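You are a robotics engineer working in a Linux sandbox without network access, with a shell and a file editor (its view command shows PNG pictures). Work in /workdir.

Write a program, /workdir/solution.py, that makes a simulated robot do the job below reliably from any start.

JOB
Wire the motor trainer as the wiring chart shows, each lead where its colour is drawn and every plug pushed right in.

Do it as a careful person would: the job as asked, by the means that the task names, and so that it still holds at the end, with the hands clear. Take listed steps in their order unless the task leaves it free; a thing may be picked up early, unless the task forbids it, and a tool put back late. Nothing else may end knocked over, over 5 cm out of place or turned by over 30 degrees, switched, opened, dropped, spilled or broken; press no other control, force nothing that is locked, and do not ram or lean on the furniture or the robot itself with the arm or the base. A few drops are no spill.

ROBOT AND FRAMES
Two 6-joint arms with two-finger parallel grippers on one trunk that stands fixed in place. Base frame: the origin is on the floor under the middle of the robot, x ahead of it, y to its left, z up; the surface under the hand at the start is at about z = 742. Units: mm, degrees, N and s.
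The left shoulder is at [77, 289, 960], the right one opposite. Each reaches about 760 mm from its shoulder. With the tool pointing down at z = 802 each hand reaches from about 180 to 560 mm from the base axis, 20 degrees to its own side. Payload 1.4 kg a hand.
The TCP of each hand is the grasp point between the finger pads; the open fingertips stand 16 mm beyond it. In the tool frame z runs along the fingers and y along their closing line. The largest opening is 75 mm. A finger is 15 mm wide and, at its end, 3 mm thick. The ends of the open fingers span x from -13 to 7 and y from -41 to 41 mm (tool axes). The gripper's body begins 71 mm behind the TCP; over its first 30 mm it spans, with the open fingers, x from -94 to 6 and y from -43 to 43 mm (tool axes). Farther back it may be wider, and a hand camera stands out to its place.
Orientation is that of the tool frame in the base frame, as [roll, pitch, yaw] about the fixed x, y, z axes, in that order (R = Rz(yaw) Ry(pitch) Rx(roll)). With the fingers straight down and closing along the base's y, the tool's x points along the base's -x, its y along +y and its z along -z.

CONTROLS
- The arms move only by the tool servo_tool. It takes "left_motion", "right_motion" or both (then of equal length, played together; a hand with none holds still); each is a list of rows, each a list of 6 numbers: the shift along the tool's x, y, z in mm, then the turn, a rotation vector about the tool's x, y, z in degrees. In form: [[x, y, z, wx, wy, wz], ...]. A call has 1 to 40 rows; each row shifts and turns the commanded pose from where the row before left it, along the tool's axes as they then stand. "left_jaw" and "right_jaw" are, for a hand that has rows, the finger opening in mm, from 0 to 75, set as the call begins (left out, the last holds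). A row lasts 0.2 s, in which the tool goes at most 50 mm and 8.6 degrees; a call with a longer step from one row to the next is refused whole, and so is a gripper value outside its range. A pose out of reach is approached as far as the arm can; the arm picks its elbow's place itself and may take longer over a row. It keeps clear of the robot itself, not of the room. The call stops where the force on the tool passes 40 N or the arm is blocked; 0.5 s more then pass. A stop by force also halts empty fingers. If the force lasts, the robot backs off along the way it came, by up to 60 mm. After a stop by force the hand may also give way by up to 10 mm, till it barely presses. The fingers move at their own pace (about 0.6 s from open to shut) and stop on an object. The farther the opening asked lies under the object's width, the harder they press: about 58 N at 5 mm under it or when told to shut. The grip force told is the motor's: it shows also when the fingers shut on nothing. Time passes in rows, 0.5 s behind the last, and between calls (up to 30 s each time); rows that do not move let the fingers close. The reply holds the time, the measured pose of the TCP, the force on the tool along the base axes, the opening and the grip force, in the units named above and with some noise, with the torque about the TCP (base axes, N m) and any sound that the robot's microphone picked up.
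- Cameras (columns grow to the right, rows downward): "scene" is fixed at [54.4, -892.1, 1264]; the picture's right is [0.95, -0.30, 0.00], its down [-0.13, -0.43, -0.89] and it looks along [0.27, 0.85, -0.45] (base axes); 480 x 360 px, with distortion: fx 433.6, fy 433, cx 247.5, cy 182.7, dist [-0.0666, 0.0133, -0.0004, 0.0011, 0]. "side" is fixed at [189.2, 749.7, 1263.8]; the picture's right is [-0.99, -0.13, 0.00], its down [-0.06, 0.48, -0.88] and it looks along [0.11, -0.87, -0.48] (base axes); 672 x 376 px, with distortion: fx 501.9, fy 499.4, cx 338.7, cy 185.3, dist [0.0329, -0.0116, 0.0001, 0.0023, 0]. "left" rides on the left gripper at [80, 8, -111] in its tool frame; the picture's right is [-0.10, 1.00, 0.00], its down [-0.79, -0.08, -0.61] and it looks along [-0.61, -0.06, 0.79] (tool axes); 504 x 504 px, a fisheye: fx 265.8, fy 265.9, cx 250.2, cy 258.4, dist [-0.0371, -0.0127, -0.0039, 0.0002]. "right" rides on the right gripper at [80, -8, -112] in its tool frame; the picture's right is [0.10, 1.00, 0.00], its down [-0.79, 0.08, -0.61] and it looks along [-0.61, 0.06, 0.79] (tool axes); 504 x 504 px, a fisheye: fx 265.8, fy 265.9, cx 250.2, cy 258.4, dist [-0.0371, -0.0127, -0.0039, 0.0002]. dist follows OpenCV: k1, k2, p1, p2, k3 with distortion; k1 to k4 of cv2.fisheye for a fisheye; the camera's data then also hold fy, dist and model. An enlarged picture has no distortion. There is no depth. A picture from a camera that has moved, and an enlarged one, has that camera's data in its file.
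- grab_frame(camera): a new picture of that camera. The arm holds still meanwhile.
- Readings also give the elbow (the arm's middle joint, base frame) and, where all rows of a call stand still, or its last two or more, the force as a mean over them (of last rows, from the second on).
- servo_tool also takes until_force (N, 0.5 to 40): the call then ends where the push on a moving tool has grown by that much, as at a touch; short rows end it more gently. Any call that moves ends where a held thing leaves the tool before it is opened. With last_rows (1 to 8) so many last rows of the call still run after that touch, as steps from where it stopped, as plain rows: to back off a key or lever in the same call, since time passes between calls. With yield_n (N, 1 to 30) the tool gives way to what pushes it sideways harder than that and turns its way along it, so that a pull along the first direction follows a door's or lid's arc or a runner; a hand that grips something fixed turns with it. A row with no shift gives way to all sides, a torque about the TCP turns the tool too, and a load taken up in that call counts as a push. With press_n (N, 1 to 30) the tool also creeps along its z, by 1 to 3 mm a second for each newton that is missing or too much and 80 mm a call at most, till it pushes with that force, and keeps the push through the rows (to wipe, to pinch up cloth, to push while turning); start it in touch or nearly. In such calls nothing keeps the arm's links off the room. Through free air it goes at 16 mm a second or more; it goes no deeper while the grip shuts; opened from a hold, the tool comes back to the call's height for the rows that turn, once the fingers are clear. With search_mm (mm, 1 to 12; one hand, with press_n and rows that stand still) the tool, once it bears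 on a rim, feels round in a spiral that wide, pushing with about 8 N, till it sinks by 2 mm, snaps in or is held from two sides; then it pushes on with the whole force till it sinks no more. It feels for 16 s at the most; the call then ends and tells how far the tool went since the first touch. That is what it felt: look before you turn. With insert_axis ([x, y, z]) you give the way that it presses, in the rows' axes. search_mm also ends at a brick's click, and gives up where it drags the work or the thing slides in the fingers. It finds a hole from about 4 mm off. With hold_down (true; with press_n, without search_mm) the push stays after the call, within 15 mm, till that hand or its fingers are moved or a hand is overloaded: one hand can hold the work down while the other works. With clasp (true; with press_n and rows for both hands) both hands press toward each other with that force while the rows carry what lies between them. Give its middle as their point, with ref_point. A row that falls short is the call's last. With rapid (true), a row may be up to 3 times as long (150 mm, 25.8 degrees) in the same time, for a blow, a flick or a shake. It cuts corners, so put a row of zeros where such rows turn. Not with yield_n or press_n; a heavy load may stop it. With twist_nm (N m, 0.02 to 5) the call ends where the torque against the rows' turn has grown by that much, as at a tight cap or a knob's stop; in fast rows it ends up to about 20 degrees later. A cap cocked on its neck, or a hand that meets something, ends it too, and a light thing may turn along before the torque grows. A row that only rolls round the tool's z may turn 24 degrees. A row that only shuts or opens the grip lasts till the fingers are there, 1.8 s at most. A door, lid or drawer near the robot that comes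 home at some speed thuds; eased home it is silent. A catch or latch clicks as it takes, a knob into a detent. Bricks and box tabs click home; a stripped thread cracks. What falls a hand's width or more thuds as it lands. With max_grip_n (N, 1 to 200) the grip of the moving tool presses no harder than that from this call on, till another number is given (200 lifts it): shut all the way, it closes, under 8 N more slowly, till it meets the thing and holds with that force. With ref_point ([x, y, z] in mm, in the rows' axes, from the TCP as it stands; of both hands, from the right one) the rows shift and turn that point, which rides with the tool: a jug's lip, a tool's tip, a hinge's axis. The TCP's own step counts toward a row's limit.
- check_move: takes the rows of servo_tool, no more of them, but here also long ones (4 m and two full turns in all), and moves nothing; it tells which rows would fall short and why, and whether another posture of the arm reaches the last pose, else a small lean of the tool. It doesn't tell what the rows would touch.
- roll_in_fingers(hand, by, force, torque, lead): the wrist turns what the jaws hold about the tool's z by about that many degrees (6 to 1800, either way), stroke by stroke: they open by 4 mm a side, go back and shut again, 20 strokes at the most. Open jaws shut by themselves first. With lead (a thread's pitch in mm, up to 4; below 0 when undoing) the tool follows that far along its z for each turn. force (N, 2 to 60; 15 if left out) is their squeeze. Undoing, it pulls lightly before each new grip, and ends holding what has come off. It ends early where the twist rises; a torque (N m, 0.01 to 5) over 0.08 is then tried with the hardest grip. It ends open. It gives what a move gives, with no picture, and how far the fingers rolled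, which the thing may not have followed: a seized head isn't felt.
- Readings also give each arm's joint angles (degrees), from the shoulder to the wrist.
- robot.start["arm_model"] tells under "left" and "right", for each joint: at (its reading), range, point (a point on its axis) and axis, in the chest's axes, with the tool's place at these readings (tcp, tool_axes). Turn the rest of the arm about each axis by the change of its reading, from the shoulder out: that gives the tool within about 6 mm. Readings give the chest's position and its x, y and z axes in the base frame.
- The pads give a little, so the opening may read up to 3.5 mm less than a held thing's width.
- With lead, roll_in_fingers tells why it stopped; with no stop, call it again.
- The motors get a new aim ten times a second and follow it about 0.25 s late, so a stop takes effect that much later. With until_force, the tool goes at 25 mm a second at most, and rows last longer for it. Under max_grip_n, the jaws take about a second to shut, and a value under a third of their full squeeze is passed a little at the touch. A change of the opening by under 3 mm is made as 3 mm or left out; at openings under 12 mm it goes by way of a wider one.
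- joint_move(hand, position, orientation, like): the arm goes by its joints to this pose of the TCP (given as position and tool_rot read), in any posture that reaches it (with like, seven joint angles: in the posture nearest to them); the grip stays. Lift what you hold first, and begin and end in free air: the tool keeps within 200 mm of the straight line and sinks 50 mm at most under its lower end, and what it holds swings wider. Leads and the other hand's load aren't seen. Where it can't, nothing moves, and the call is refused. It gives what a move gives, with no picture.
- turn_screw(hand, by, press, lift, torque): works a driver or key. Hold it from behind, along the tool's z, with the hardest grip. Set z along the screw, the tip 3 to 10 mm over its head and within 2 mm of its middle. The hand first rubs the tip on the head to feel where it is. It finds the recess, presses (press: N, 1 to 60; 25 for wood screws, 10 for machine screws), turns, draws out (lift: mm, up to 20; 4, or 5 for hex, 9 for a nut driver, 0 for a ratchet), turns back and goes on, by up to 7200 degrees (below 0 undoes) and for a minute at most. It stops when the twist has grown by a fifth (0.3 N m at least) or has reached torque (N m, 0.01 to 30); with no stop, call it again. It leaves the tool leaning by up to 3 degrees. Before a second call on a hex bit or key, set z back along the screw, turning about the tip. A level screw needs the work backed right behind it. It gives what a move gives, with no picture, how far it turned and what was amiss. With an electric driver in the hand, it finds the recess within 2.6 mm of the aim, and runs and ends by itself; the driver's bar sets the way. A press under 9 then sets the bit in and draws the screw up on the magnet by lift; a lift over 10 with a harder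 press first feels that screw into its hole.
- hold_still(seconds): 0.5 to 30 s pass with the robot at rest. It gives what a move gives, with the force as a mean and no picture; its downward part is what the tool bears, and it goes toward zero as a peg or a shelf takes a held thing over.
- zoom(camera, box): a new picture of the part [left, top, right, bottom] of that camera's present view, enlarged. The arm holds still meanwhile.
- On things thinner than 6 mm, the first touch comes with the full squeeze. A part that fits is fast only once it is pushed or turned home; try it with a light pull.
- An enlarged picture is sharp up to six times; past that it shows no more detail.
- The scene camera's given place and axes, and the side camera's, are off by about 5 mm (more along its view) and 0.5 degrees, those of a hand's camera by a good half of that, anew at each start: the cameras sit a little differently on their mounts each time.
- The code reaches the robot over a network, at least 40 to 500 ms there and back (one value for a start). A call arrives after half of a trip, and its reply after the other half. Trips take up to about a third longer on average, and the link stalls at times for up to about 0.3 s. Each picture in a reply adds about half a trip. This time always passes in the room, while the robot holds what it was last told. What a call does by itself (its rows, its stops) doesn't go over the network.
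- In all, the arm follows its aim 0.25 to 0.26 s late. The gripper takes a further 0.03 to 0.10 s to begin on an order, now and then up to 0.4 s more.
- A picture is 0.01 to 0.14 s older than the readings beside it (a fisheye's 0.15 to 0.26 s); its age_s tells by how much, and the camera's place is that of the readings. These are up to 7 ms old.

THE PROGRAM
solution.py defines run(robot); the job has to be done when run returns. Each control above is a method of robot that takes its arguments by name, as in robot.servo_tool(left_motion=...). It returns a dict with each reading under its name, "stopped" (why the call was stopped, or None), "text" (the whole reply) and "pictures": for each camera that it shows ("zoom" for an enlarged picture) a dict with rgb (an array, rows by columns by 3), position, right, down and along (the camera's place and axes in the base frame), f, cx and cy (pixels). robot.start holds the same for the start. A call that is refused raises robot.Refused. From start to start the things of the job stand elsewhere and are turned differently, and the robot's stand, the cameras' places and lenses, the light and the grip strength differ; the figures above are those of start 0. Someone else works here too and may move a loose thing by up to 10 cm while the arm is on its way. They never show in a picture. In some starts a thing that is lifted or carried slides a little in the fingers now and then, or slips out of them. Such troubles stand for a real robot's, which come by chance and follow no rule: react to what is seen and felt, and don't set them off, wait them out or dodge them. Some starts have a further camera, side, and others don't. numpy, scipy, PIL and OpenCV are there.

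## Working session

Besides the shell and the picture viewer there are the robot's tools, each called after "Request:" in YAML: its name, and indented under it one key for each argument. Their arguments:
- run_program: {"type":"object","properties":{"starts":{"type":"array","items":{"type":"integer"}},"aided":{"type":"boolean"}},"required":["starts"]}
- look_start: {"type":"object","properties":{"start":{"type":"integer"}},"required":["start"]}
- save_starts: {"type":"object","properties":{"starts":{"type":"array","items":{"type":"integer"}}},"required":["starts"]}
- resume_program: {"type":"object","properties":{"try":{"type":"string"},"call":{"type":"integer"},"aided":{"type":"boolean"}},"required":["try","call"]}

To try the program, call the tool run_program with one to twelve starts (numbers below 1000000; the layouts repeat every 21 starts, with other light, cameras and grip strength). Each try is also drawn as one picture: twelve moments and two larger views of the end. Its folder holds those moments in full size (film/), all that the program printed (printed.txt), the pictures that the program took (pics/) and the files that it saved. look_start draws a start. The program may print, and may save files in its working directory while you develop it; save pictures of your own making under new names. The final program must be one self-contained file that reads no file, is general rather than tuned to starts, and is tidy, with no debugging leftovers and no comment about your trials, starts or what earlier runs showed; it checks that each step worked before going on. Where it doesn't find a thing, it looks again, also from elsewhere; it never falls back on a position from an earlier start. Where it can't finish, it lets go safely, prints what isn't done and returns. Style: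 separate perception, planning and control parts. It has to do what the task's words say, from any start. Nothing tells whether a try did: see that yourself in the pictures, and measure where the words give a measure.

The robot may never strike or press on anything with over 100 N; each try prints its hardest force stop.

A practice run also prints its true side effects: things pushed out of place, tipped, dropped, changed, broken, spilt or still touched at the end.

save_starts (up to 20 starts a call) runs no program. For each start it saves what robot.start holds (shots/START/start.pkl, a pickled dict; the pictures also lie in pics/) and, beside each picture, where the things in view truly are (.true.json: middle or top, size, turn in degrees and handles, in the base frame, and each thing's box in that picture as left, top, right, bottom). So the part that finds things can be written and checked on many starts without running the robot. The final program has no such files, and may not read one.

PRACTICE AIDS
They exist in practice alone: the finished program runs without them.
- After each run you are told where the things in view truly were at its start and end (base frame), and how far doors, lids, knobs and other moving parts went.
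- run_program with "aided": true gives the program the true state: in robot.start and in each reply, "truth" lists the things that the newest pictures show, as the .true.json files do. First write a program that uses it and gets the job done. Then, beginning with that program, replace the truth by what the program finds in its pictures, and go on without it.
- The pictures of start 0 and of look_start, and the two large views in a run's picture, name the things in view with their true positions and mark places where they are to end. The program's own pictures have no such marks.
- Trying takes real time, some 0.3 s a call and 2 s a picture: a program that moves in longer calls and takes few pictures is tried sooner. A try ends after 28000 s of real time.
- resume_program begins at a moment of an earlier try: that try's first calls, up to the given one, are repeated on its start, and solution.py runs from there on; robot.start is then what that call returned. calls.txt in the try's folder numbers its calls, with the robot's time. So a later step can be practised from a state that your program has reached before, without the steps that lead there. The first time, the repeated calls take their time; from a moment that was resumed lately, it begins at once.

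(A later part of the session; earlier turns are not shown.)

View /workdir/v/a.png

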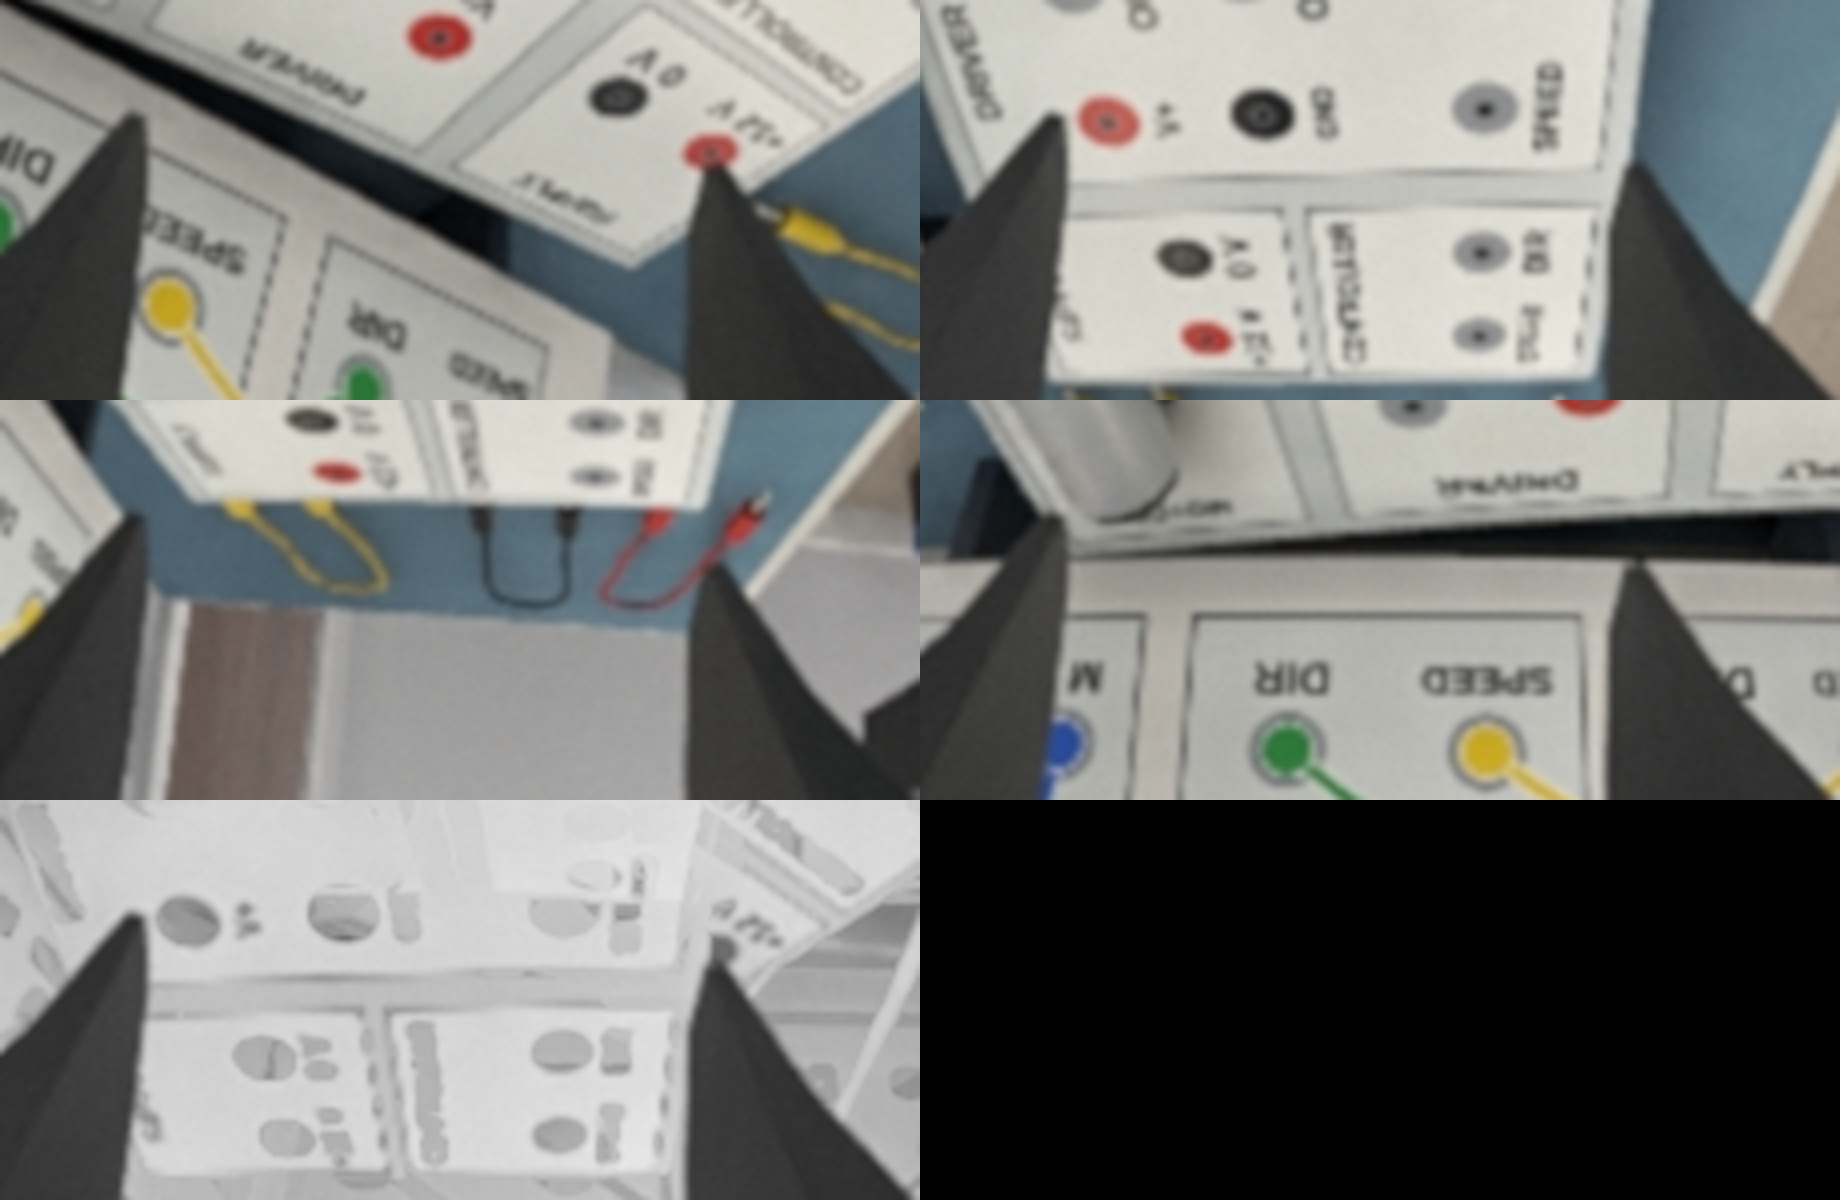

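```bash
cd /workdir && wc -l src/*.py && grep -n "def \|^class " src/c_chart.py && sed -n '/^def measure_mount/,/^def [a-z_]*(/p' src/c_chart.py
```

```text
   222 src/a_geometry.py
   310 src/b_panel.py
    65 src/c_chart.py
   371 src/d_plugs.py
   148 src/h_room.py
   294 src/i_plans.py
   111 src/m_arm.py
   313 src/n_skills.py
   163 src/y_search.py
   249 src/z_job.py
  2246 total
10:def measure_mount(pictures, mount):
43:def read_chart(picture, guess):
def measure_mount(pictures, mount):
    """The camera's place on the hand, from the open fingertips in several of its pictures.

    The fingers are what stays dark in all of them.
    """
    lens, half, zoom = pictures[0], 22, 4
    brightest = np.max([picture.grey for picture in pictures], 0)
    tips = []
    for expected in lens.project(OPEN_FINGERTIPS, mount):
        patch = sample(brightest, plane_grid(half, half, 1 / zoom)[..., :2] + expected)
        dark = np.uint8(patch < np.percentile(patch, [3, 60]).mean())
        _, labels, stats, _ = cv2.connectedComponentsWithStats(dark)
        if len(stats) < 2:
            return mount
        rows, columns = np.nonzero(labels == 1 + stats[1:, cv2.CC_STAT_AREA].argmax())
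        top = rows < rows.min() + 2 * zoom
        tips.append(expected - half + np.array([columns[top].mean(), rows.min()]) / zoom)
    fit = least_squares(lambda x: (lens.project(OPEN_FINGERTIPS, shifted(mount, x)) - tips).ravel(),
                        np.zeros(3))
    note("mount", fit.x, fit.fun)  #dev
    return shifted(mount, fit.x) if norm(fit.x) < 14 and norm(fit.fun) < 3 else mount


# ---------------------------------------------------------------------------------------------
# Perception: colours and the chart
# ---------------------------------------------------------------------------------------------

CHART_INKS = {"red": (0.81, 0.24, 0.23), "black": (0.23, 0.23, 0.24), "yellow": (0.97, 0.86, 0.22),
              "green": (0.26, 0.64, 0.33), "blue": (0.25, 0.43, 0.85), "orange": (0.97, 0.54, 0.22)}
CHART_SCALE = 1.27
CHART_TURN = rot_z(-90) @ rot_x(78)


def read_chart(picture, guess):
```

```bash
cd /workdir && cat src/z_job.py
```

```text
# ---------------------------------------------------------------------------------------------
# The job
# ---------------------------------------------------------------------------------------------

class Job(Bench):
    """Wires lead after lead, then checks the whole panel and mends what is amiss."""

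    def __init__(self, robot):
        super().__init__(robot)
        self.proud = {}   # the rise of the plugs that are in their sockets but not home
        self.grasps = []  # the poses in which the present plug was tried in vain
        self.shifts = 0   # how often it was laid down anew
        self.regrips = {socket: [] for socket in range(len(SOCKETS))}  # the ways faced to unplug a plug
        self.setbacks = 0

    def errand(self, name, colour, sockets, trail):
        """The errand for the socket that is nearest to a hand's side and in its reach, or None."""
        for socket in sorted(sockets, key=lambda socket: HANDS[name] * SOCKETS[socket, 0]):
            errand = Errand(colour, socket, self.tether(colour), trail)
            errand.swing = plan_swing(self.room, name, errand)
            if errand.swing is not None:
                return errand
        return None

    def plug_in(self, colour):
        """Takes one loose plug of a colour to a socket, or first to where it can be handled."""
        plugs = self.find_plugs(colour, (0, 35, -35)[self.setbacks % 3])
        if not plugs:
            raise OutOfSight(f"no loose {colour} plug is in sight")
        names, plans = self.hands_for(plugs[0][:3, 3]), []
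        for name, handicap in zip(names, (0, 3)):
            if all(plan.grasp.cost > 6 for plan in plans):
                plans += self.plan_picks(name, plugs, colour, handicap)
        if not plans or min(plan.grasp.cost for plan in plans) > 12 + 4 * self.shifts:
            second = self.tether(colour) is not None
            if (self.shift(names, plugs, colour, 6 if second else 10 + 8 * self.shifts)
                    or (not second and self.drag(names[0], plugs, colour))):
                return
            if not plans or (second and not self.shifts):
                self.shifts += 1
                raise OutOfReach(f"the {colour} plug can't be reached")
        plan = min(plans, key=lambda plan: plan.cost)
        note("  grasp", plan.hand, plan.plug[:3, 3], "jaw", plan.grasp.jaw, "swing", plan.grasp.swing, "cost", plan.grasp.cost, "facing", azimuth(plan.grasp.pose[:3, 1]) - 90)  #dev
        hand = self.use(plan.hand)
        self.grasps.append(plan.grasp.pose)
        hand.pick(plan.grasp, plan.plug, colour)
        checkpoint(self, "picked", colour)  #dev
        if plan.errand.tether is None and any(
                self.room.elbow_room(plug[:3, 3]) < 45 or not any(plug is other.plug for other in plans)
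                for plug in plugs if plug is not plan.plug):
            hand.tow(plan.errand, self.other_plugs(colour))
        self.seat(hand, plan.errand)

    def plan_picks(self, name, plugs, colour, handicap):
        """A hand's ways to take some plugs. The one in the tighter spot is better taken first."""
        plans = []
        for plug in plugs:
            errand = self.errand(name, colour, self.open_sockets(colour), apply(plug, [0, 0, -60]))
            grasp = errand and plan_grasp(self.room, name, plug, errand, self.grasps)
            if grasp:
                cost = handicap + grasp.cost + min(self.room.elbow_room(plug[:3, 3]), 110) / 6
                plans.append(Pick(name, plug, grasp, errand, cost))
        return plans

    def shift(self, names, plugs, colour, most_cost):
        """Lays one of some awkwardly lying plugs down anew; tells whether there was a fair way to."""
        for name, plug in itertools.product(names, plugs):
            plan = plan_shift(self.room, name, plug, self.tether(colour), self.other_plugs(colour), self.grasps)
            if plan and plan[0].cost < most_cost:
                hand, (grasp, T) = self.use(name), plan
                note("TURN", name, grasp.swing, grasp.cost, "to", T[:3, 3])  #dev
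                self.grasps.append(grasp.pose)
                self.shifts += 1
                hand.pick(grasp, plug, colour)
                hand.lay_down(T, self.tether(colour))
                self.last_seen[colour] = [T @ held_plug(grasp.swing)]
                return True
        return False

    def drag(self, name, plugs, colour):
        """Draws a lead into the open by its cable; tells whether there was a way to."""
        hand = self.use(name)
        picture = hand.look(apply(plugs[0], [0, 0, -60]))
        stretches = [stretch for plug in plugs if picture for stretch in trace_cable(picture, plug, colour)]
        dump("cable", picture, stretches)  #dev
        grasp = plan_cable_grasp(self.room, name, stretches, self.grasps)
        T = plan_resting(self.room, name, None, self.other_plugs(colour))
        if grasp is None or T is None:
            return False
        note("DRAG", grasp.pose[:3, 3], grasp.swing, grasp.cost, "to", T[:3, 3])  #dev
        self.grasps.append(grasp.pose)
        self.shifts += 1
        hand.drag_cable(grasp, T)
        self.last_seen[colour] = [T]
        return True

    def seat(self, hand, errand):
        """Swings the held plug pin-down, finds its socket with it and pushes it in."""
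        missed, pivots = [], 0
        while len(missed) < 2 and pivots < 4:
            if plan_facing(self.room, hand.hand, errand, hand.plug) is None:
                hand.pivot(errand)
            facing = hand.present(errand, missed)
            if facing is None:
                pivots += 1
                continue
            checkpoint(self, "present", errand.colour, errand.socket)  #dev
            mouth = hand.find_socket(errand, facing)
            if mouth is None:
                missed.append(facing)
            elif self.drive_home(hand, mouth, errand):
                self.grasps, self.shifts = [], 0
                return
            errand.retries += 1
        raise Setback("the pin doesn't find its socket")

    def drive_home(self, hand, mouth, errand):
        """Pushes a plug in and tells whether it was left there. One that doesn't snap in is lifted out again."""
        socket, colour = errand.socket, errand.colour
        self.room.plugged[socket], self.proud[socket] = colour, 3.0
        hand.push_home(mouth, PUSHES[:5 + errand.retries])
        if not hand.snapped and errand.retries < 4:
            note("UNPLUG")  #dev
            self.pull_out(hand, mouth, socket)
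            return False
        hand.let_go()
        rise, shows = hand.inspect(hand.picture(), socket, colour)
        note("  SEATED", colour, socket, "snap", hand.snapped, "rise", rise, shows, true_rise(self.room.socket(socket)))  #dev
        if hand.snapped and (rise is None or rise < HOME_TOLERANCE):
            del self.proud[socket]
        return True

    def pull_out(self, hand, mouth, socket):
        self.proud[socket] = 3.0
        hand.pull_out(mouth)
        del self.room.plugged[socket], self.proud[socket]

    def unplug(self, socket):
        """Takes a plug out of its socket; gives the hand that holds it and the errand to seat it again."""
        colour = self.room.plugged.pop(socket)
        try:
            errands = {name: self.errand(name, colour, [socket],
                                         apply(self.calibration.panel, [-300 * HANDS[name], 0, 0]))
                       for name in self.hands_for(self.room.socket(socket))}
            name = next((name for name in errands if errands[name]), None)
            if name is None:
                raise Setback("the socket is out of reach")
            hand, errand = self.use(name), errands[name]
            mouth = hand.take_standing(errand, self.proud.get(socket, 0.0), self.regrips[socket])
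        finally:
            self.room.plugged[socket] = colour
        hand.origin = plan_resting(self.room, name, errand.tether, self.other_plugs(colour))
        self.pull_out(hand, mouth, socket)
        return hand, errand

    def reseat(self, socket):
        """Seats a plug anew that stands out of its socket, as it does with a cable caught under it."""
        note("REPIVOT")  #dev
        hand, errand = self.unplug(socket)
        errand.retries = len(self.regrips[socket])
        self.seat(hand, errand)

    def draw_out(self, colour):
        """Unplugs a lead's seated end, tows its loose end into the open, and seats the first one again."""
        socket, = set(self.wiring[colour]) & set(self.room.plugged)
        hand, errand = self.unplug(socket)
        self.last_seen[colour] = []
        hand.tow(errand, self.other_plugs(colour))
        self.seat(hand, errand)

    def check(self, expected):
        """Brings what is known of some sockets up to date with what the pictures show."""
        for socket, rise in self.review(expected).items():
            self.room.plugged.pop(socket, None)
            self.proud.pop(socket, None)
            if rise is not None:
                self.room.plugged[socket] = expected[socket]
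                if rise > HOME_TOLERANCE:
                    self.proud[socket] = rise

    def attempt(self, step, *arguments, colour=None):
        """Runs a step. After a setback it empties the hands and gives the setback."""
        try:
            step(*arguments)
        except (Setback, ValueError, cv2.error) as trouble:
            self.setbacks += 1
            setback(self, trouble)  #dev
            for hand in self.hands.values():
                hand.empty(self.tether(colour))
            return trouble
        return None

    def mend(self, sockets):
        """Seats anew those plugs in doubt that a look from several sides doesn't show to be home."""
        doubtful = {socket: self.room.plugged[socket] for socket in sockets if socket in self.proud}
        self.attempt(self.check, doubtful)
        for socket, colour in doubtful.items():
            if socket in self.proud:
                self.attempt(self.reseat, socket, colour=colour)

    def wire_lead(self, colour):
        """Seats a lead's plugs. A second plug that can't be had where it lies is drawn into the open."""
        failures = 0
        for _ in range(7):
            sockets = self.open_sockets(colour)
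            if not sockets:
                return
            checkpoint(self, "plug", colour)  #dev
            trouble = self.attempt(self.plug_in, colour, colour=colour)
            failures = failures + 1 if trouble else 0
            if isinstance(trouble, OutOfSight):
                self.attempt(self.check, dict.fromkeys(sockets, colour))
            if len(sockets) == len(self.open_sockets(colour)) == 1 and (isinstance(trouble, OutOfReach) or failures > 1):
                checkpoint(self, "draw", colour)  #dev
                self.attempt(self.draw_out, colour)
                failures, sockets = 0, self.wiring[colour]
            self.mend(sockets)

    def wire(self):
        for _ in range(4):
            for colour in self.wiring:
                self.wire_lead(colour)
            checkpoint(self, "review")  #dev
            self.attempt(self.check, dict(self.room.plugged))
            if not self.undone():
                return
            self.mend(self.proud)

    def undone(self):
        if not self.wiring:
            return ["the chart wasn't read, and nothing is wired"]
        return [f"the {colour} plug is not {'right ' * (socket in self.proud)}in {SOCKET_NAMES[socket]}"
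                for colour, sockets in self.wiring.items() for socket in sockets
                if socket in self.proud or socket not in self.room.plugged]


def run(robot):
    job = Job(robot)
    for _ in range(2):
        if not job.wiring or not all(hand.sightings for hand in job.hands.values()):
            job.attempt(job.survey)
    job.wire()
    for hand in job.hands.values():
        job.attempt(hand.park)
    note("GIVEUP", job.undone()) if job.undone() else note("DONE")  #dev
    for fault in job.undone():
        print("Not done:", fault)
```

```bash
cd /workdir && cat src/y_search.py && sed -n 1,10p src/c_chart.py && cat dev/t79.py
```

```text
# ---------------------------------------------------------------------------------------------
# Control: looking round
# ---------------------------------------------------------------------------------------------

class Bench:
    """The two hands, and what they have found out about the things before them."""

    def __init__(self, robot):
        self.calibration = Calibration(robot.start)
        self.room = Room(self.calibration)
        self.hands = {name: Hand(robot, self.room, name) for name in HANDS}
        self.wiring = {}
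        self.last_seen = {colour: [] for colour in PLUG_TINTS}

    def use(self, name):
        """A hand to work with, the other one being out of the way."""
        for other in self.hands.values():
            if other.hand != name:
                other.park()
        return self.hands[name]

    def hands_for(self, place):
        """The hands' names, the one on that side of the trainer first."""
        return sorted(HANDS, key=lambda name: -HANDS[name] * (place[1] - self.calibration.panel[1, 3]))

    def open_sockets(self, colour):
        return [socket for socket in self.wiring[colour] if socket not in self.room.plugged]

    def tether(self, colour):
        """The place of a lead's seated plug, or None."""
        seated = [socket for socket in self.wiring.get(colour, []) if socket in self.room.plugged]
        return self.room.socket(seated[0]) if seated else None

    def other_plugs(self, colour):
        """The loose plugs of the other leads, as they were last seen."""
        return [plug for other in self.wiring if other != colour and self.open_sockets(other)
                for plug in self.last_seen[other]]

    def survey(self):
        for hand in self.hands.values():
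            hand.go(parking_pose(hand.hand), jaw=75)
        for name in HANDS:
            self.calibrate(self.use(name))
            if not self.wiring:
                self.study_chart(self.hands[name])
        if not self.wiring:
            raise Setback("the chart can't be read")

    def calibrate(self, hand):
        """Finds the panel, and views it from several sides to learn how the hand truly stands."""
        side = HANDS[hand.hand]
        for x, y in ((430, 30), (380, 60), (480, 0), (400, -30), (350, 90), (500, 90)):
            if not hand.sightings:
                hand.go(viewpoint(self.calibration, hand.hand, np.array([x, y * side, PANEL_Z]), -25 * side, 42, 340))
                hand.picture()
        if not hand.sightings:
            raise Setback("the trainer isn't in view")
        pictures = []
        for turn, steepness, x in ((0, 30, 30), (-55, 22, 70), (-50, 50, 40), (45, 35, 30)):
            target = apply(self.calibration.panel, [-x * side, -20, 0])
            pictures.append(hand.look(target, facing=outward(hand.hand, target) + turn * side,
                                      steepness=steepness, distance=240))
        pictures = [picture for picture in pictures if picture is not None]
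        if pictures:
            self.calibration.move_mount(hand.hand, measure_mount(pictures, self.calibration.mount[hand.hand]))

    def study_chart(self, hand):
        for facing, distance in ((-15, 330), (10, 380), (-30, 360)):
            picture = hand.look(self.room.chart_pose()[:3, 3], facing=facing * HANDS[hand.hand],
                                steepness=68, distance=distance)
            reading = picture and read_chart(picture, self.room.chart_pose())
            if reading:
                self.wiring, chart = reading
                self.room.chart = inverse(self.calibration.bench) @ chart
                return

    def scan(self, picture, colour, around):
        """What looks like loose plugs of a colour round a place on the table or on the panel."""
        panel, tether = self.calibration.panel, self.tether(colour)
        corners = np.array(list(itertools.product((-1, 1), (-1, 1), (0, 1))))
        if around[2] > PANEL_Z - 5:
            level, bears, hidden = PANEL_Z, self.room.over_panel, []
        else:
            level, bears = TABLE_Z, self.room.on_table
            hidden = [np.array(list(itertools.product(*np.transpose(Room.MOUNT)))),
                      apply(panel, corners * [*(PANEL_HALF + 2), -50])]
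        hidden += [apply(panel, SOCKETS[socket] + corners * [6, 6, 34])
                   for socket, seated in self.room.plugged.items() if seated == colour]
        found = find_lying_plugs(picture, colour, np.r_[around[:2], level + PLUG_RADIUS], 220, hidden)
        note("  scan", colour, [(round(score, 2), plug[:2, 3].round(), round(azimuth(plug[:3, 2]))) for score, plug in found[:4]])  #dev
        return [plug for score, plug in found if score > 0.6 and bears(plug[:3, 3])
                and (tether is None or norm(plug[:3, 3] - tether) < LEAD_LENGTH)][:3]

    def places_to_search(self, colour):
        side, tether = -1 if SOCKETS[self.wiring[colour], 0].mean() < -30 else 1, self.tether(colour)
        places = [apply(self.calibration.panel, [sign * x, y, TABLE_Z - PANEL_Z]) for sign in (side, -side)
                  for x, y in ((260, -20), (260, 130), (260, -130), (90, 150), (90, -150), (400, 0))]
        places[6:6] = [apply(self.calibration.panel, [x, 0, 0]) for x in (60 * side, -60 * side)]
        return ([plug[:3, 3] for plug in self.last_seen[colour][:1]]
                + [place for place in places if tether is None or norm(place - tether) < LEAD_LENGTH + 30])

    def sight_plugs(self, place, colour, turn):
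        """Fits to what looks like loose plugs of a colour round a place, best first."""
        hand = self.use(self.hands_for(place)[0])
        wide, fits = hand.look(place, facing=outward(hand.hand, place) + turn), []
        if wide is None:
            return []
        for other in self.wiring:
            if other != colour and self.open_sockets(other) and not self.room.over_panel(place):
                self.last_seen[other] = self.scan(wide, other, place)[:2] or self.last_seen[other]
        for rough in self.scan(wide, colour, place):
            if sum(fit.body > SURE_FIT for fit in fits) < len(self.open_sockets(colour)):
                fits.append(refine_lying_plug(hand.close_up(wide, rough[:3, 3], 40), rough, colour))
        note("  fits", colour, [(f.plug[:3, 3].round(), round(azimuth(f.plug[:3, 2])), round(pitch_of(f.plug)), round(f.body, 2)) for f in fits])  #dev
        return sorted(fits, key=lambda fit: -fit.body)

    def find_plugs(self, colour, turn):
        """Looks round for the loose plugs of a colour; turn varies the side from which it looks.

        A doubtful one counts if it is seen in the same pose from another side.
        """
        for place in self.places_to_search(colour):
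            fits = self.sight_plugs(place, colour, turn)
            earlier = [fit for fit in fits if fit.body > 0.45]
            if earlier and earlier[0].body <= SURE_FIT:
                fits = self.sight_plugs(earlier[0].plug[:3, 3], colour, turn + (45 if turn <= 0 else -45))
            else:
                earlier = []
            plugs = [fit.plug for fit in fits if fit.body > SURE_FIT or any(fit.confirms(other) for other in earlier)]
            if plugs:
                self.last_seen[colour] = plugs
                return plugs
        return []

    def review(self, expected):
        """Looks for plugs of the expected colours in sockets, from other sides where a doubt is left.

        Gives each plug's rise, or None where there is none. A socket that can't be judged is left out.
        """
        views, doubtful = {socket: [] for socket in expected}, set(expected)
        for name, turn in (("right", 0), ("left", 0), ("left", -60), ("right", -60), ("right", 40), ("left", 40)):
            sockets = [socket for socket in doubtful if SOCKETS[socket, 0] * HANDS[name] < 0]
            if not sockets:
                continue
            hand, target = self.use(name), apply(self.calibration.panel, SOCKETS[sockets].mean(0))
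            wide = hand.look(target, facing=outward(name, target) + turn * HANDS[name], steepness=42, distance=260)
            for socket in sockets if wide and wide.fixed else []:
                rise, shows = hand.inspect(wide, socket, expected[socket])
                views[socket].append((rise, shows))
                if rise is not None and abs(rise) < SURELY_HOME:
                    views[socket] = views[socket][-1:]
                    doubtful.remove(socket)
        expected and note("REVIEW", {s: v for s, v in views.items() if s in doubtful})  #dev
        verdicts = {}
        for socket, seen in views.items():
            rises = [rise for rise, _ in seen if rise is not None]
            if rises:
                verdicts[socket] = np.median(rises)
            elif len(seen) > 1 and not any(shows for _, shows in seen):
                verdicts[socket] = None
        return verdicts


# ---------------------------------------------------------------------------------------------
# Perception: the camera's mount
# ---------------------------------------------------------------------------------------------

OPEN_FINGERTIPS = np.array([[6.5, 39.0, 15.0], [6.5, -39.0, 15.0]])


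def measure_mount(pictures, mount):
from u import *
from pic import files
run='041_start164'; F=files(run); ks=[k for k in sorted(F) if 'right' in F[k] and k<=25][-4:]; print(ks)
ims=[np.array(Image.open(F[k]).convert('RGB')) for k in ks]
mx=np.max([i.mean(-1) for i in ims],0); ims.append(np.dstack([u8(mx)]*3))
mont([cv2.resize(i[190:290,140:370],None,fx=4,fy=4,interpolation=cv2.INTER_CUBIC) for i in ims],'/workdir/v/a.png',2)
```

```bash
cd /workdir && cat src/n_skills.py src/m_arm.py
```

```text
# ---------------------------------------------------------------------------------------------
# Control: what a hand does with a plug
# ---------------------------------------------------------------------------------------------

FIRM_GRIP, CABLE_GRIP, LOOSE_GRIP = 200, 15, 4
FULL_HOLD = 10.55  # the pads shut farther on a plug that they hold only by a corner
PUSHES = [(16, 0), (17, 0.5), (17, 0.9), (20, 0.9), (23, 0.9), (26, 0.9), (30, 0.6), (34, 0)]  # N, rocking N m
TAUT_LEAD = 15.0  # the pull at which a carrying move ends; the joints' friction alone shows as up to 11 N
CROSSING_HEIGHT = PANEL_Z + 185  # over the loops of the seated leads


class Hand(Arm):
    """An arm that travels round things, and picks, pivots and seats plugs."""

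    def __init__(self, robot, room, hand):
        super().__init__(robot, room, hand)
        self.plug = None    # the held plug's pose in the tool frame
        self.origin = None  # a pose in which it can be put back on the table
        self.in_socket = False

    def travel(self, goal, height=CROSSING_HEIGHT, jaw=None, **options):
        """Rises, crosses and comes down. The fingers open only once they are out of the cables."""
        way = self.room.route(self.hand, self.pose, goal, max(self.gap, jaw or 0), height)
        if way is None:
            raise Setback("there is no free way")
        if jaw is not None and jaw > self.gap + 10 and self.pose[2, 3] < CROSSING_HEIGHT - 50:
            self.go(way.pop(0), **options)
        self.go(*way, jaw=jaw, **options)

    def carry(self, goal, tether, low=False, wary=False):
        """Travels with a plug; if wary or bound away from its lead's seated end, only while the lead is slack."""
        if tether is not None:
            wary |= norm(goal[:3, 3] - tether) > max(150, norm(self.pose[:3, 3] - tether) + 20)
        heights = goal[2, 3] if low else [carrying_height(T[:3, 3], tether) for T in (self.pose, goal)]
        self.travel(goal, heights, mm=20, **({"until_force": TAUT_LEAD} if wary else {}))

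    def stays_off_trainer(self, goal):
        return self.room.distance(np.linspace(self.pose[:3, 3], goal[:3, 3], 12)).min() > 25

    def park(self):
        if norm(self.pose[:3, 3] - parking_pose(self.hand)[:3, 3]) > 40:
            self.travel(parking_pose(self.hand))

    def look(self, target, **view):
        """A picture of a target, or None if there is no way to get one."""
        T = plan_view(self.room, self.hand, target, **view)
        if T is None or self.room.route(self.hand, self.pose, T, 75, CROSSING_HEIGHT) is None:
            return None
        self.travel(T, jaw=75)
        return self.picture()

    def sighted_pose(self):
        """The tool's true pose as a new picture shows it, and that picture."""
        wide = self.picture()
        return wide.pose @ inverse(self.calibration.mount[self.hand]), wide

    def check_hold(self):
        if not 8.5 < self.gap < 15:
            raise Setback("the plug isn't between the fingers")

    def last_look(self, grasp, plug, colour):
        """How far a plug lies from where it was seen. Its cable may hide it from one place."""
        shows = False
        for aside in ([0, 0, 0], [0, 12, -12], [0, -12, -12]):
            self.go(grasp.hover @ pose(np.eye(3), aside)) if any(aside) else self.travel(grasp.hover, jaw=grasp.jaw)
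            close = self.close_up(self.picture(), plug[:3, 3], 35)
            fit = find_plug_near(close, plug, colour)
            note("  hover", pose_step(inverse(plug) @ fit.plug), fit.body, presence(close, plug, colour))  #dev
            if fit.body >= 0.55:
                return fit.plug[:3, 3] - plug[:3, 3]
            shows |= presence(close, plug, colour) > 0.2
        if not shows:
            raise Setback("the plug isn't where it was seen")
        return np.zeros(3)

    def pick(self, grasp, plug, colour):
        T = shifted(grasp.pose, self.last_look(grasp, plug, colour))
        self.go(shifted(T, 14 * UP), mm=10)
        self.descend(T, PINCH, (8, 3, -2))
        note("  down", apply(self.pose, PINCH) - apply(T, PINCH), self.force)  #dev
        self.grip(0, LOOSE_GRIP, rows=10)
        if self.gap > 13.3:
            note("  reshut", self.gap)  #dev
            self.play([shifted(self.command, 3 * UP)] * 4, jaw=min(self.gap + 7, 75))
        self.grip(0, FIRM_GRIP, rows=3)
        note("  shut", apply(self.pose, PINCH) - apply(T, PINCH), self.gap, self.squeeze)  #dev
        if self.gap < FULL_HOLD:  #dev
            self.close_up(self.picture(), apply(self.pose, PINCH), 40)  #dev
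        if 7 < self.gap < FULL_HOLD:
            self.grip(RELEASE_JAW, rows=3)
            self.play([shifted(self.command, 3 * plug[:3, 2] - 2.5 * UP)] * 2)
            self.grip(0, LOOSE_GRIP, rows=10)
            self.grip(0, FIRM_GRIP, rows=3)
            note("  REGRIP", apply(self.pose, PINCH) - apply(T, PINCH), self.gap)  #dev
        self.plug = held_plug(grasp.swing)
        self.check_hold()
        self.origin = T
        self.go(shifted(T, 45 * UP), mm=12)
        self.check_hold()

    def drag_cable(self, grasp, T):
        """Pinches a lying cable, and sets it down at another pose with its plugs trailing."""
        self.travel(grasp.hover, jaw=grasp.jaw)
        self.descend(grasp.pose, PINCH, (16, 8, 3, -2, -3))
        self.grip(0, CABLE_GRIP, rows=8)
        self.go(shifted(grasp.pose, 35 * UP), mm=12)
        note("  cable", self.gap, self.squeeze)  #dev
        if self.gap < 0.5:
            raise Setback("the cable isn't between the fingers")
        self.lay_down(T, None)

    def lay_down(self, T, tether):
        self.carry(shifted(T, 25 * UP), tether, wary=True)
        self.go(T, mm=6)
        self.let_go()

    def let_go(self):
        self.grip(max(RELEASE_JAW, min(self.gap + 10, 75)), rows=3)
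        self.plug, self.origin, self.in_socket = None, None, False
        self.go(shifted(self.pose, 45 * UP), mm=12)

    def empty(self, tether):
        """Puts a held plug back where it was picked up; one that is in a socket stays there."""
        with contextlib.suppress(Setback):
            if self.origin is not None and not self.in_socket:
                self.grip(0, FIRM_GRIP, rows=2)
                self.check_hold()
                place = apply(self.origin, PINCH) - PLUG_RADIUS * UP
                self.lay_down(laying_pose(self.origin[:3, :3], self.plug, place), tether)
        with contextlib.suppress(Setback):
            if self.plug is not None or self.gap < HOLD_JAW:
                self.let_go()

    def tow(self, errand, others):
        """Lifts the held plug's lead off the table and lays its other end down in the open, unless it snags."""
        way = plan_towing(self.room, self.hand, self.pose, errand, others)
        note("TOW", way and apply(inverse(self.calibration.panel), way[0][:3, 3]), way and way[0][:3, 3])  #dev
        if way:
            errand.trail = np.r_[way[0][:2, 3], TABLE_Z + PLUG_RADIUS]
            with contextlib.suppress(Setback):
                self.travel(way[0], (CARRYING_HEIGHT, way[0][2, 3]), mm=20, until_force=TAUT_LEAD + 2)
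                self.play([self.command] * 10)
                self.go(*way[1:], mm=10)
            self.picture()  #dev
            self.check_hold()

    def pressing(self, goal, force, moment=(0, 0, 0)):
        """The command that sets the joints so far past a goal that the plug's tip pushes with a force."""
        read = self.calibration.reading_for(self.hand, goal)
        q, force = joints_for(self.hand, read), read[:3, :3] @ goal[:3, :3].T @ force
        return forward(self.hand, q + joint_give(self.hand, q, apply(self.plug, TIP), force, moment))

    def press(self, goal, force, rocking=0.0):
        """Pushes with the plug; a moment that rocks it all round frees a pin that binds askew."""
        commands = blend(self.hand, self.command, self.pressing(goal, force), 4, 3)
        if rocking:
            commands += [self.pressing(goal, force, rocking * heading(a)) for a in range(0, 361, 40)] + commands[-1:]
        return self.play(commands + commands[-1:])

    def pivot(self, errand):
        """Swings the held plug pin-down against a wall of the trainer, in a loose grip."""
        plan = plan_pivot(self.room, self.hand, self.pose, self.plug, errand)
        if plan is None:
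            raise Setback("no wall is in reach")
        note("PIVOT", swing_of(self.plug), "to", errand.swing, apply(inverse(self.calibration.panel), plan.away[:3, 3]))  #dev
        self.carry(plan.near[0], errand.tether, low=self.stays_off_trainer(plan.near[0]))
        self.go(plan.near[1], mm=10)
        self.grip(0, LOOSE_GRIP, rows=2)
        note("  loose", self.gap, self.squeeze)  #dev
        push = 1.5
        for stage in plan.along:
            for _ in range(3):
                self.check_hold()
                self.press(stage, push * plan.inward)
                lag = (apply(stage, PINCH) - apply(self.pose, PINCH)) @ plan.inward
                note("    push", push, "lag", lag, pose_step(inverse(stage) @ self.pose), self.force)  #dev
                push = np.clip(push + 0.18 * lag, 0, 4.5 if lag < 6 else 7)
                if lag < 3:
                    break
        self.grip(0, FIRM_GRIP, rows=3)
        self.go(plan.away, mm=8)
        self.check_hold()
        short = np.sign(errand.swing - swing_of(self.plug)) * np.clip(1.6 * lag, -5, 50)
        self.plug = held_plug(errand.swing - short, slide_of(self.plug))

    def present(self, errand, tried):
        """Brings the held plug over its socket and measures how it sits.

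        Gives the way to face, or None if the plug has to be swung again. Where a picture leaves a
        doubt, another is taken against another background.
        """
        context(socket=errand.socket, colour=errand.colour, hand=self.hand, calibration=self.calibration)  #dev
        pictures, tried = [], list(tried)
        for enough in (0.8, 0.7, 0.55):
            facing = plan_facing(self.room, self.hand, errand, self.plug, tried)
            if facing is None:
                return None
            T = shifted(seating_pose(self.room, errand.socket, facing, self.plug), (PIN_LENGTH + 18) * UP)
            self.carry(shifted(T, errand.sidestep(facing)), errand.tether, low=bool(pictures))
            self.check_hold()
            tool, wide = self.sighted_pose()
            pictures.append(self.close_up(wide, apply(tool @ self.plug, [0, 0, 12]), 30).in_frame(tool))
            dump("held", pictures[-1], tool, self.plug)  #dev
            plug, sure = find_held_plug(pictures, errand.colour)
            note("  holds", swing_of(plug), "for", swing_of(self.plug), "facing", facing, apply(inverse(plug), PINCH), "sure", sure)  #dev
            if sure >= enough:
                self.plug = plug
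                if swing_of(plug) > SEATING_SWINGS[0] and can_seat(self.room, self.hand, errand.socket, facing, plug):
                    return facing
            elif swing_of(plug) < 0 and len(pictures) > 1:
                break
            else:
                tried.append(facing)
        if sure < enough:
            raise Setback("the plug can't be made out in the fingers")
        return None

    def find_socket(self, errand, facing):
        """Feels for the socket with the pin; gives the pose that has the tip at its mouth, or None."""
        self.snapped, astray, aside = False, 0, errand.sidestep(facing)
        for ahead in (0, 0, 1.2, -1.2, 2.4, -2.4):
            self.check_hold()
            tip = apply(self.plug, TIP)
            aim = shifted(seating_pose(self.room, errand.socket, facing, self.plug),
                          ahead * heading(facing) + PIN_LENGTH * UP)
            self.go(shifted(aim, aside + 13 * UP), mm=8, degrees=3)
            tool, _ = self.sighted_pose()
            note("  line", ahead, pose_step(inverse(self.pose) @ tool))  #dev
            mouth = aim @ inverse(tool) @ self.pose
            self.descend(shifted(mouth, aside), tip, (8, 5))
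            self.descend(mouth, tip, (5, 5, 4, 2.5, 0, -3.5) if aside.any() else (2.5, 0, -3.5))
            self.press(shifted(mouth, -7 * UP), -4 * UP)
            if self.depth(mouth) > 2.5:
                self.press(shifted(mouth, -14 * UP), -10 * UP)
                if self.depth(mouth) > 6.5 or self.snapped:
                    self.in_socket = True
                    return mouth
            astray += not self.learn_from_miss(errand.socket)
            self.go(shifted(mouth, 8 * UP), mm=6)
            aside = np.zeros(3)
            if astray == 2:
                break
        return None

    def learn_from_miss(self, socket):
        """Corrects the held plug's distance from the camera, as its tip now rests on the panel.

        Tells whether the arm got near the socket at all.
        """
        tool, wide = self.sighted_pose()
        tip = apply(tool @ self.plug, TIP)
        note("  MISSED", apply(inverse(self.calibration.panel), tip) - SOCKETS[socket])  #dev
        dump("miss", self.close_up(wide, apply(tool @ self.plug, [0, 0, 14]), 28).in_frame(tool), tool, self.plug)  #dev
        sight, too_low = tip - wide.pose[:3, 3], PANEL_Z + 0.6 - tip[2]
        near = norm((tip - self.room.socket(socket))[:2]) < 5
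        if near and abs(too_low) < 4:
            self.plug = inverse(tool) @ shifted(tool @ self.plug, np.clip(0.6 * too_low, -1.5, 1.5) * sight / sight[2])
        return near

    def depth(self, mouth):
        """How far the plug's tip is under the panel."""
        tip = apply(self.plug, TIP)
        note("    tip", apply(self.pose, tip) - apply(mouth, tip), self.force, (joints_for(self.hand, self.command) - joints_for(self.hand, self.read)).round(), self.reply.get("heard"))  #dev
        return (apply(mouth, tip) - apply(self.pose, tip))[2]

    def push_home(self, mouth, pushes):
        """Pushes harder and harder till the plug is heard to snap in, and eases off."""
        home = shifted(mouth, -PIN_LENGTH * UP)
        push = push_direction(self.hand, home, self.plug)
        note("    lean", push)  #dev
        for force, rocking in pushes:
            played = self.press(home, force * push, rocking)
            self.depth(mouth)  #dev
            if played and self.snapped:
                self.press(home, (force + 2) * push)
            if self.snapped or not played:
                break
        self.press(self.pose, 0 * UP)

    def take_standing(self, errand, rise, tried):
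        """Grips a plug that stands in a socket, facing a new way; gives the pose that has its tip at the mouth."""
        plug = held_plug(errand.swing)
        facing = plan_facing(self.room, self.hand, errand, plug, tried)
        if facing is None:
            raise Setback("the socket is out of reach")
        tried.append(facing)
        self.travel(shifted(seating_pose(self.room, errand.socket, facing, plug), (rise + 32) * UP), jaw=RELEASE_JAW)
        tool, _ = self.sighted_pose()
        home = seating_pose(self.room, errand.socket, facing, plug) @ inverse(tool) @ self.pose
        self.descend(home, PINCH, rise + np.array([22, 12, 5, 0]))
        self.grip(0, FIRM_GRIP, rows=5)
        self.plug, self.in_socket = plug, True
        self.check_hold()
        return shifted(home, PIN_LENGTH * UP)

    def pull_out(self, mouth):
        """Draws the gripped plug straight out of its socket, rocking it as it goes."""
        for force in (7, 10, 13, 16, 20, 25, 32):
            self.press(self.pose, force * UP, 0.5)
            self.check_hold()
            if self.depth(mouth) < PIN_LENGTH - 8:
                break
        self.go(shifted(mouth, 25 * UP), mm=6)
        self.check_hold()
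        self.in_socket = False

    def inspect(self, wide, socket, colour):
        """From a picture just taken: how far a plug stands out, or None, and whether it shows at all."""
        close = self.close_up(wide, self.room.socket(socket) + 17 * UP, 30).in_frame(self.calibration.panel)
        dump("rise", close, socket, colour)  #dev
        return measure_rise(close, socket, colour), presence(close, standing_plug(socket, 3), colour) > 0.4


# ---------------------------------------------------------------------------------------------
# Control: one arm
# ---------------------------------------------------------------------------------------------

class Setback(Exception):
    """A step didn't work out; the job looks again and goes on from what it then sees."""


class OutOfReach(Setback):
    """A loose plug lies where it can't be grasped."""


class OutOfSight(OutOfReach):
    """A loose plug isn't found."""


class Arm:
    """Moves one arm by true poses and takes its pictures."""

    def __init__(self, robot, room, hand):
        self.robot, self.room, self.calibration, self.hand = robot, room, room.calibration, hand
        self.reply = robot.start
        self.command = read_pose(robot.start, hand)
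        self.sightings = 0  # pictures in which the panel was made out
        self.greys = []
        self.snapped = False  # whether a plug was heard to snap in

    @property
    def read(self):
        return read_pose(self.reply, self.hand)

    @property
    def pose(self):
        return self.calibration.true(self.hand, self.read)

    @property
    def gap(self):
        return self.reply[self.hand + "_finger_gap"]

    squeeze = property(lambda self: self.reply[self.hand + "_finger_force"])  #dev
    force = property(lambda self: np.array(self.reply.get(self.hand + "_mean force", self.reply[self.hand + "_force"])))  #dev
    def play(self, commands, jaw=None, **options):
        """Commands a pose for each row; tells whether all of them were played."""
        if jaw is not None:
            options[self.hand + "_jaw"] = jaw
        commands = path(self.hand, [self.command] + [in_range(self.hand, T) for T in commands], 45, 8)
        for first in range(0, len(commands), 40):
            part = [self.command, *commands[first:first + 40]]
            rows = [pose_step(inverse(a) @ b).tolist() for a, b in zip(part, part[1:])]
            try:
                self.reply = self.robot.servo_tool(**{self.hand + "_motion": rows}, **options)
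            except self.robot.Refused as refusal:
                raise Setback(f"a move was refused: {refusal}") from refusal
            self.snapped |= "snap" in str(self.reply.get("heard"))
            self.command = part[-1]
            if self.reply["stopped"] or "out of reach" in self.reply["text"]:
                self.command = self.read
                note("STOP", self.hand, self.reply["stopped"], self.force)  #dev
                return False
        return True

    def go(self, *goals, mm=30, degrees=6, **options):
        legs = [self.command] + [self.calibration.reading_for(self.hand, goal) for goal in goals]
        if not self.play(path(self.hand, legs, mm, degrees), **options):
            raise Setback("the arm met something on its way")

    def descend(self, goal, point, heights):
        """Comes straight down over a goal, and works off the joints' friction on the way."""
        for height in heights:
            wanted = self.calibration.reading_for(self.hand, shifted(goal, height * UP))
            error = apply(wanted, point) - apply(self.read, point)
            note("      desc", height, -error)  #dev
            step = shifted(self.command, error * [0.7, 0.7, 1])
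            if norm(error) > 30 or not self.play(blend(self.hand, self.command, step, 6, 3)):
                raise Setback("the arm is held back")

    def grip(self, opening, force=None, rows=4):
        options = {} if force is None else {"max_grip_n": force}
        self.play([self.command] * rows, jaw=opening, **options)

    def picture(self):
        """A new picture; where it shows the panel, it also sharpens the calibration."""
        calibration = self.calibration
        picture = Picture(self.robot.grab_frame(camera=self.hand)["pictures"][self.hand])
        guess = inverse(calibration.panel) @ calibration.camera(self.hand, picture)
        uncovered = 0.65 - 0.028 * len(self.room.plugged)
        seen = track_panel(picture, guess, uncovered) or track_panel(picture, search_panel(picture, guess))
        picture.fixed = seen is not None and calibration.update(self.hand, picture, *seen)
        if picture.fixed:
            self.sightings += 1
            greys = socket_grey(picture, seen[0])
            note("  grey", len(greys), np.median(greys, 0) if len(greys) else None)  #dev
            if len(greys) >= 8 and len(self.greys) < 8:
                self.greys.append(np.median(greys, 0))
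        if self.greys:
            picture.neutral = np.median(self.greys, 0)
        picture.pose = calibration.camera(self.hand, picture)
        if picture.fixed and np.sqrt(np.trace(seen[1][:3, :3])) < 0.8:
            picture.pose = calibration.panel @ seen[0]
        return picture

    def close_up(self, wide, place, radius):
        """An enlarged picture of a place that a picture just taken shows."""
        half = max(42, radius * wide.focal[0] / norm(place - wide.pose[:3, 3]))
        x, y = np.clip(wide.project(place), half, np.array(wide.rgb.shape[1::-1]) - half)
        box = [int(v) for v in (x - half, y - half, x + half, y + half)]
        picture = Picture(self.robot.zoom(camera=self.hand, box=box)["pictures"]["zoom"], wide.neutral)
        picture.pose = wide.pose @ inverse(wide.read) @ picture.read
        return picture
```

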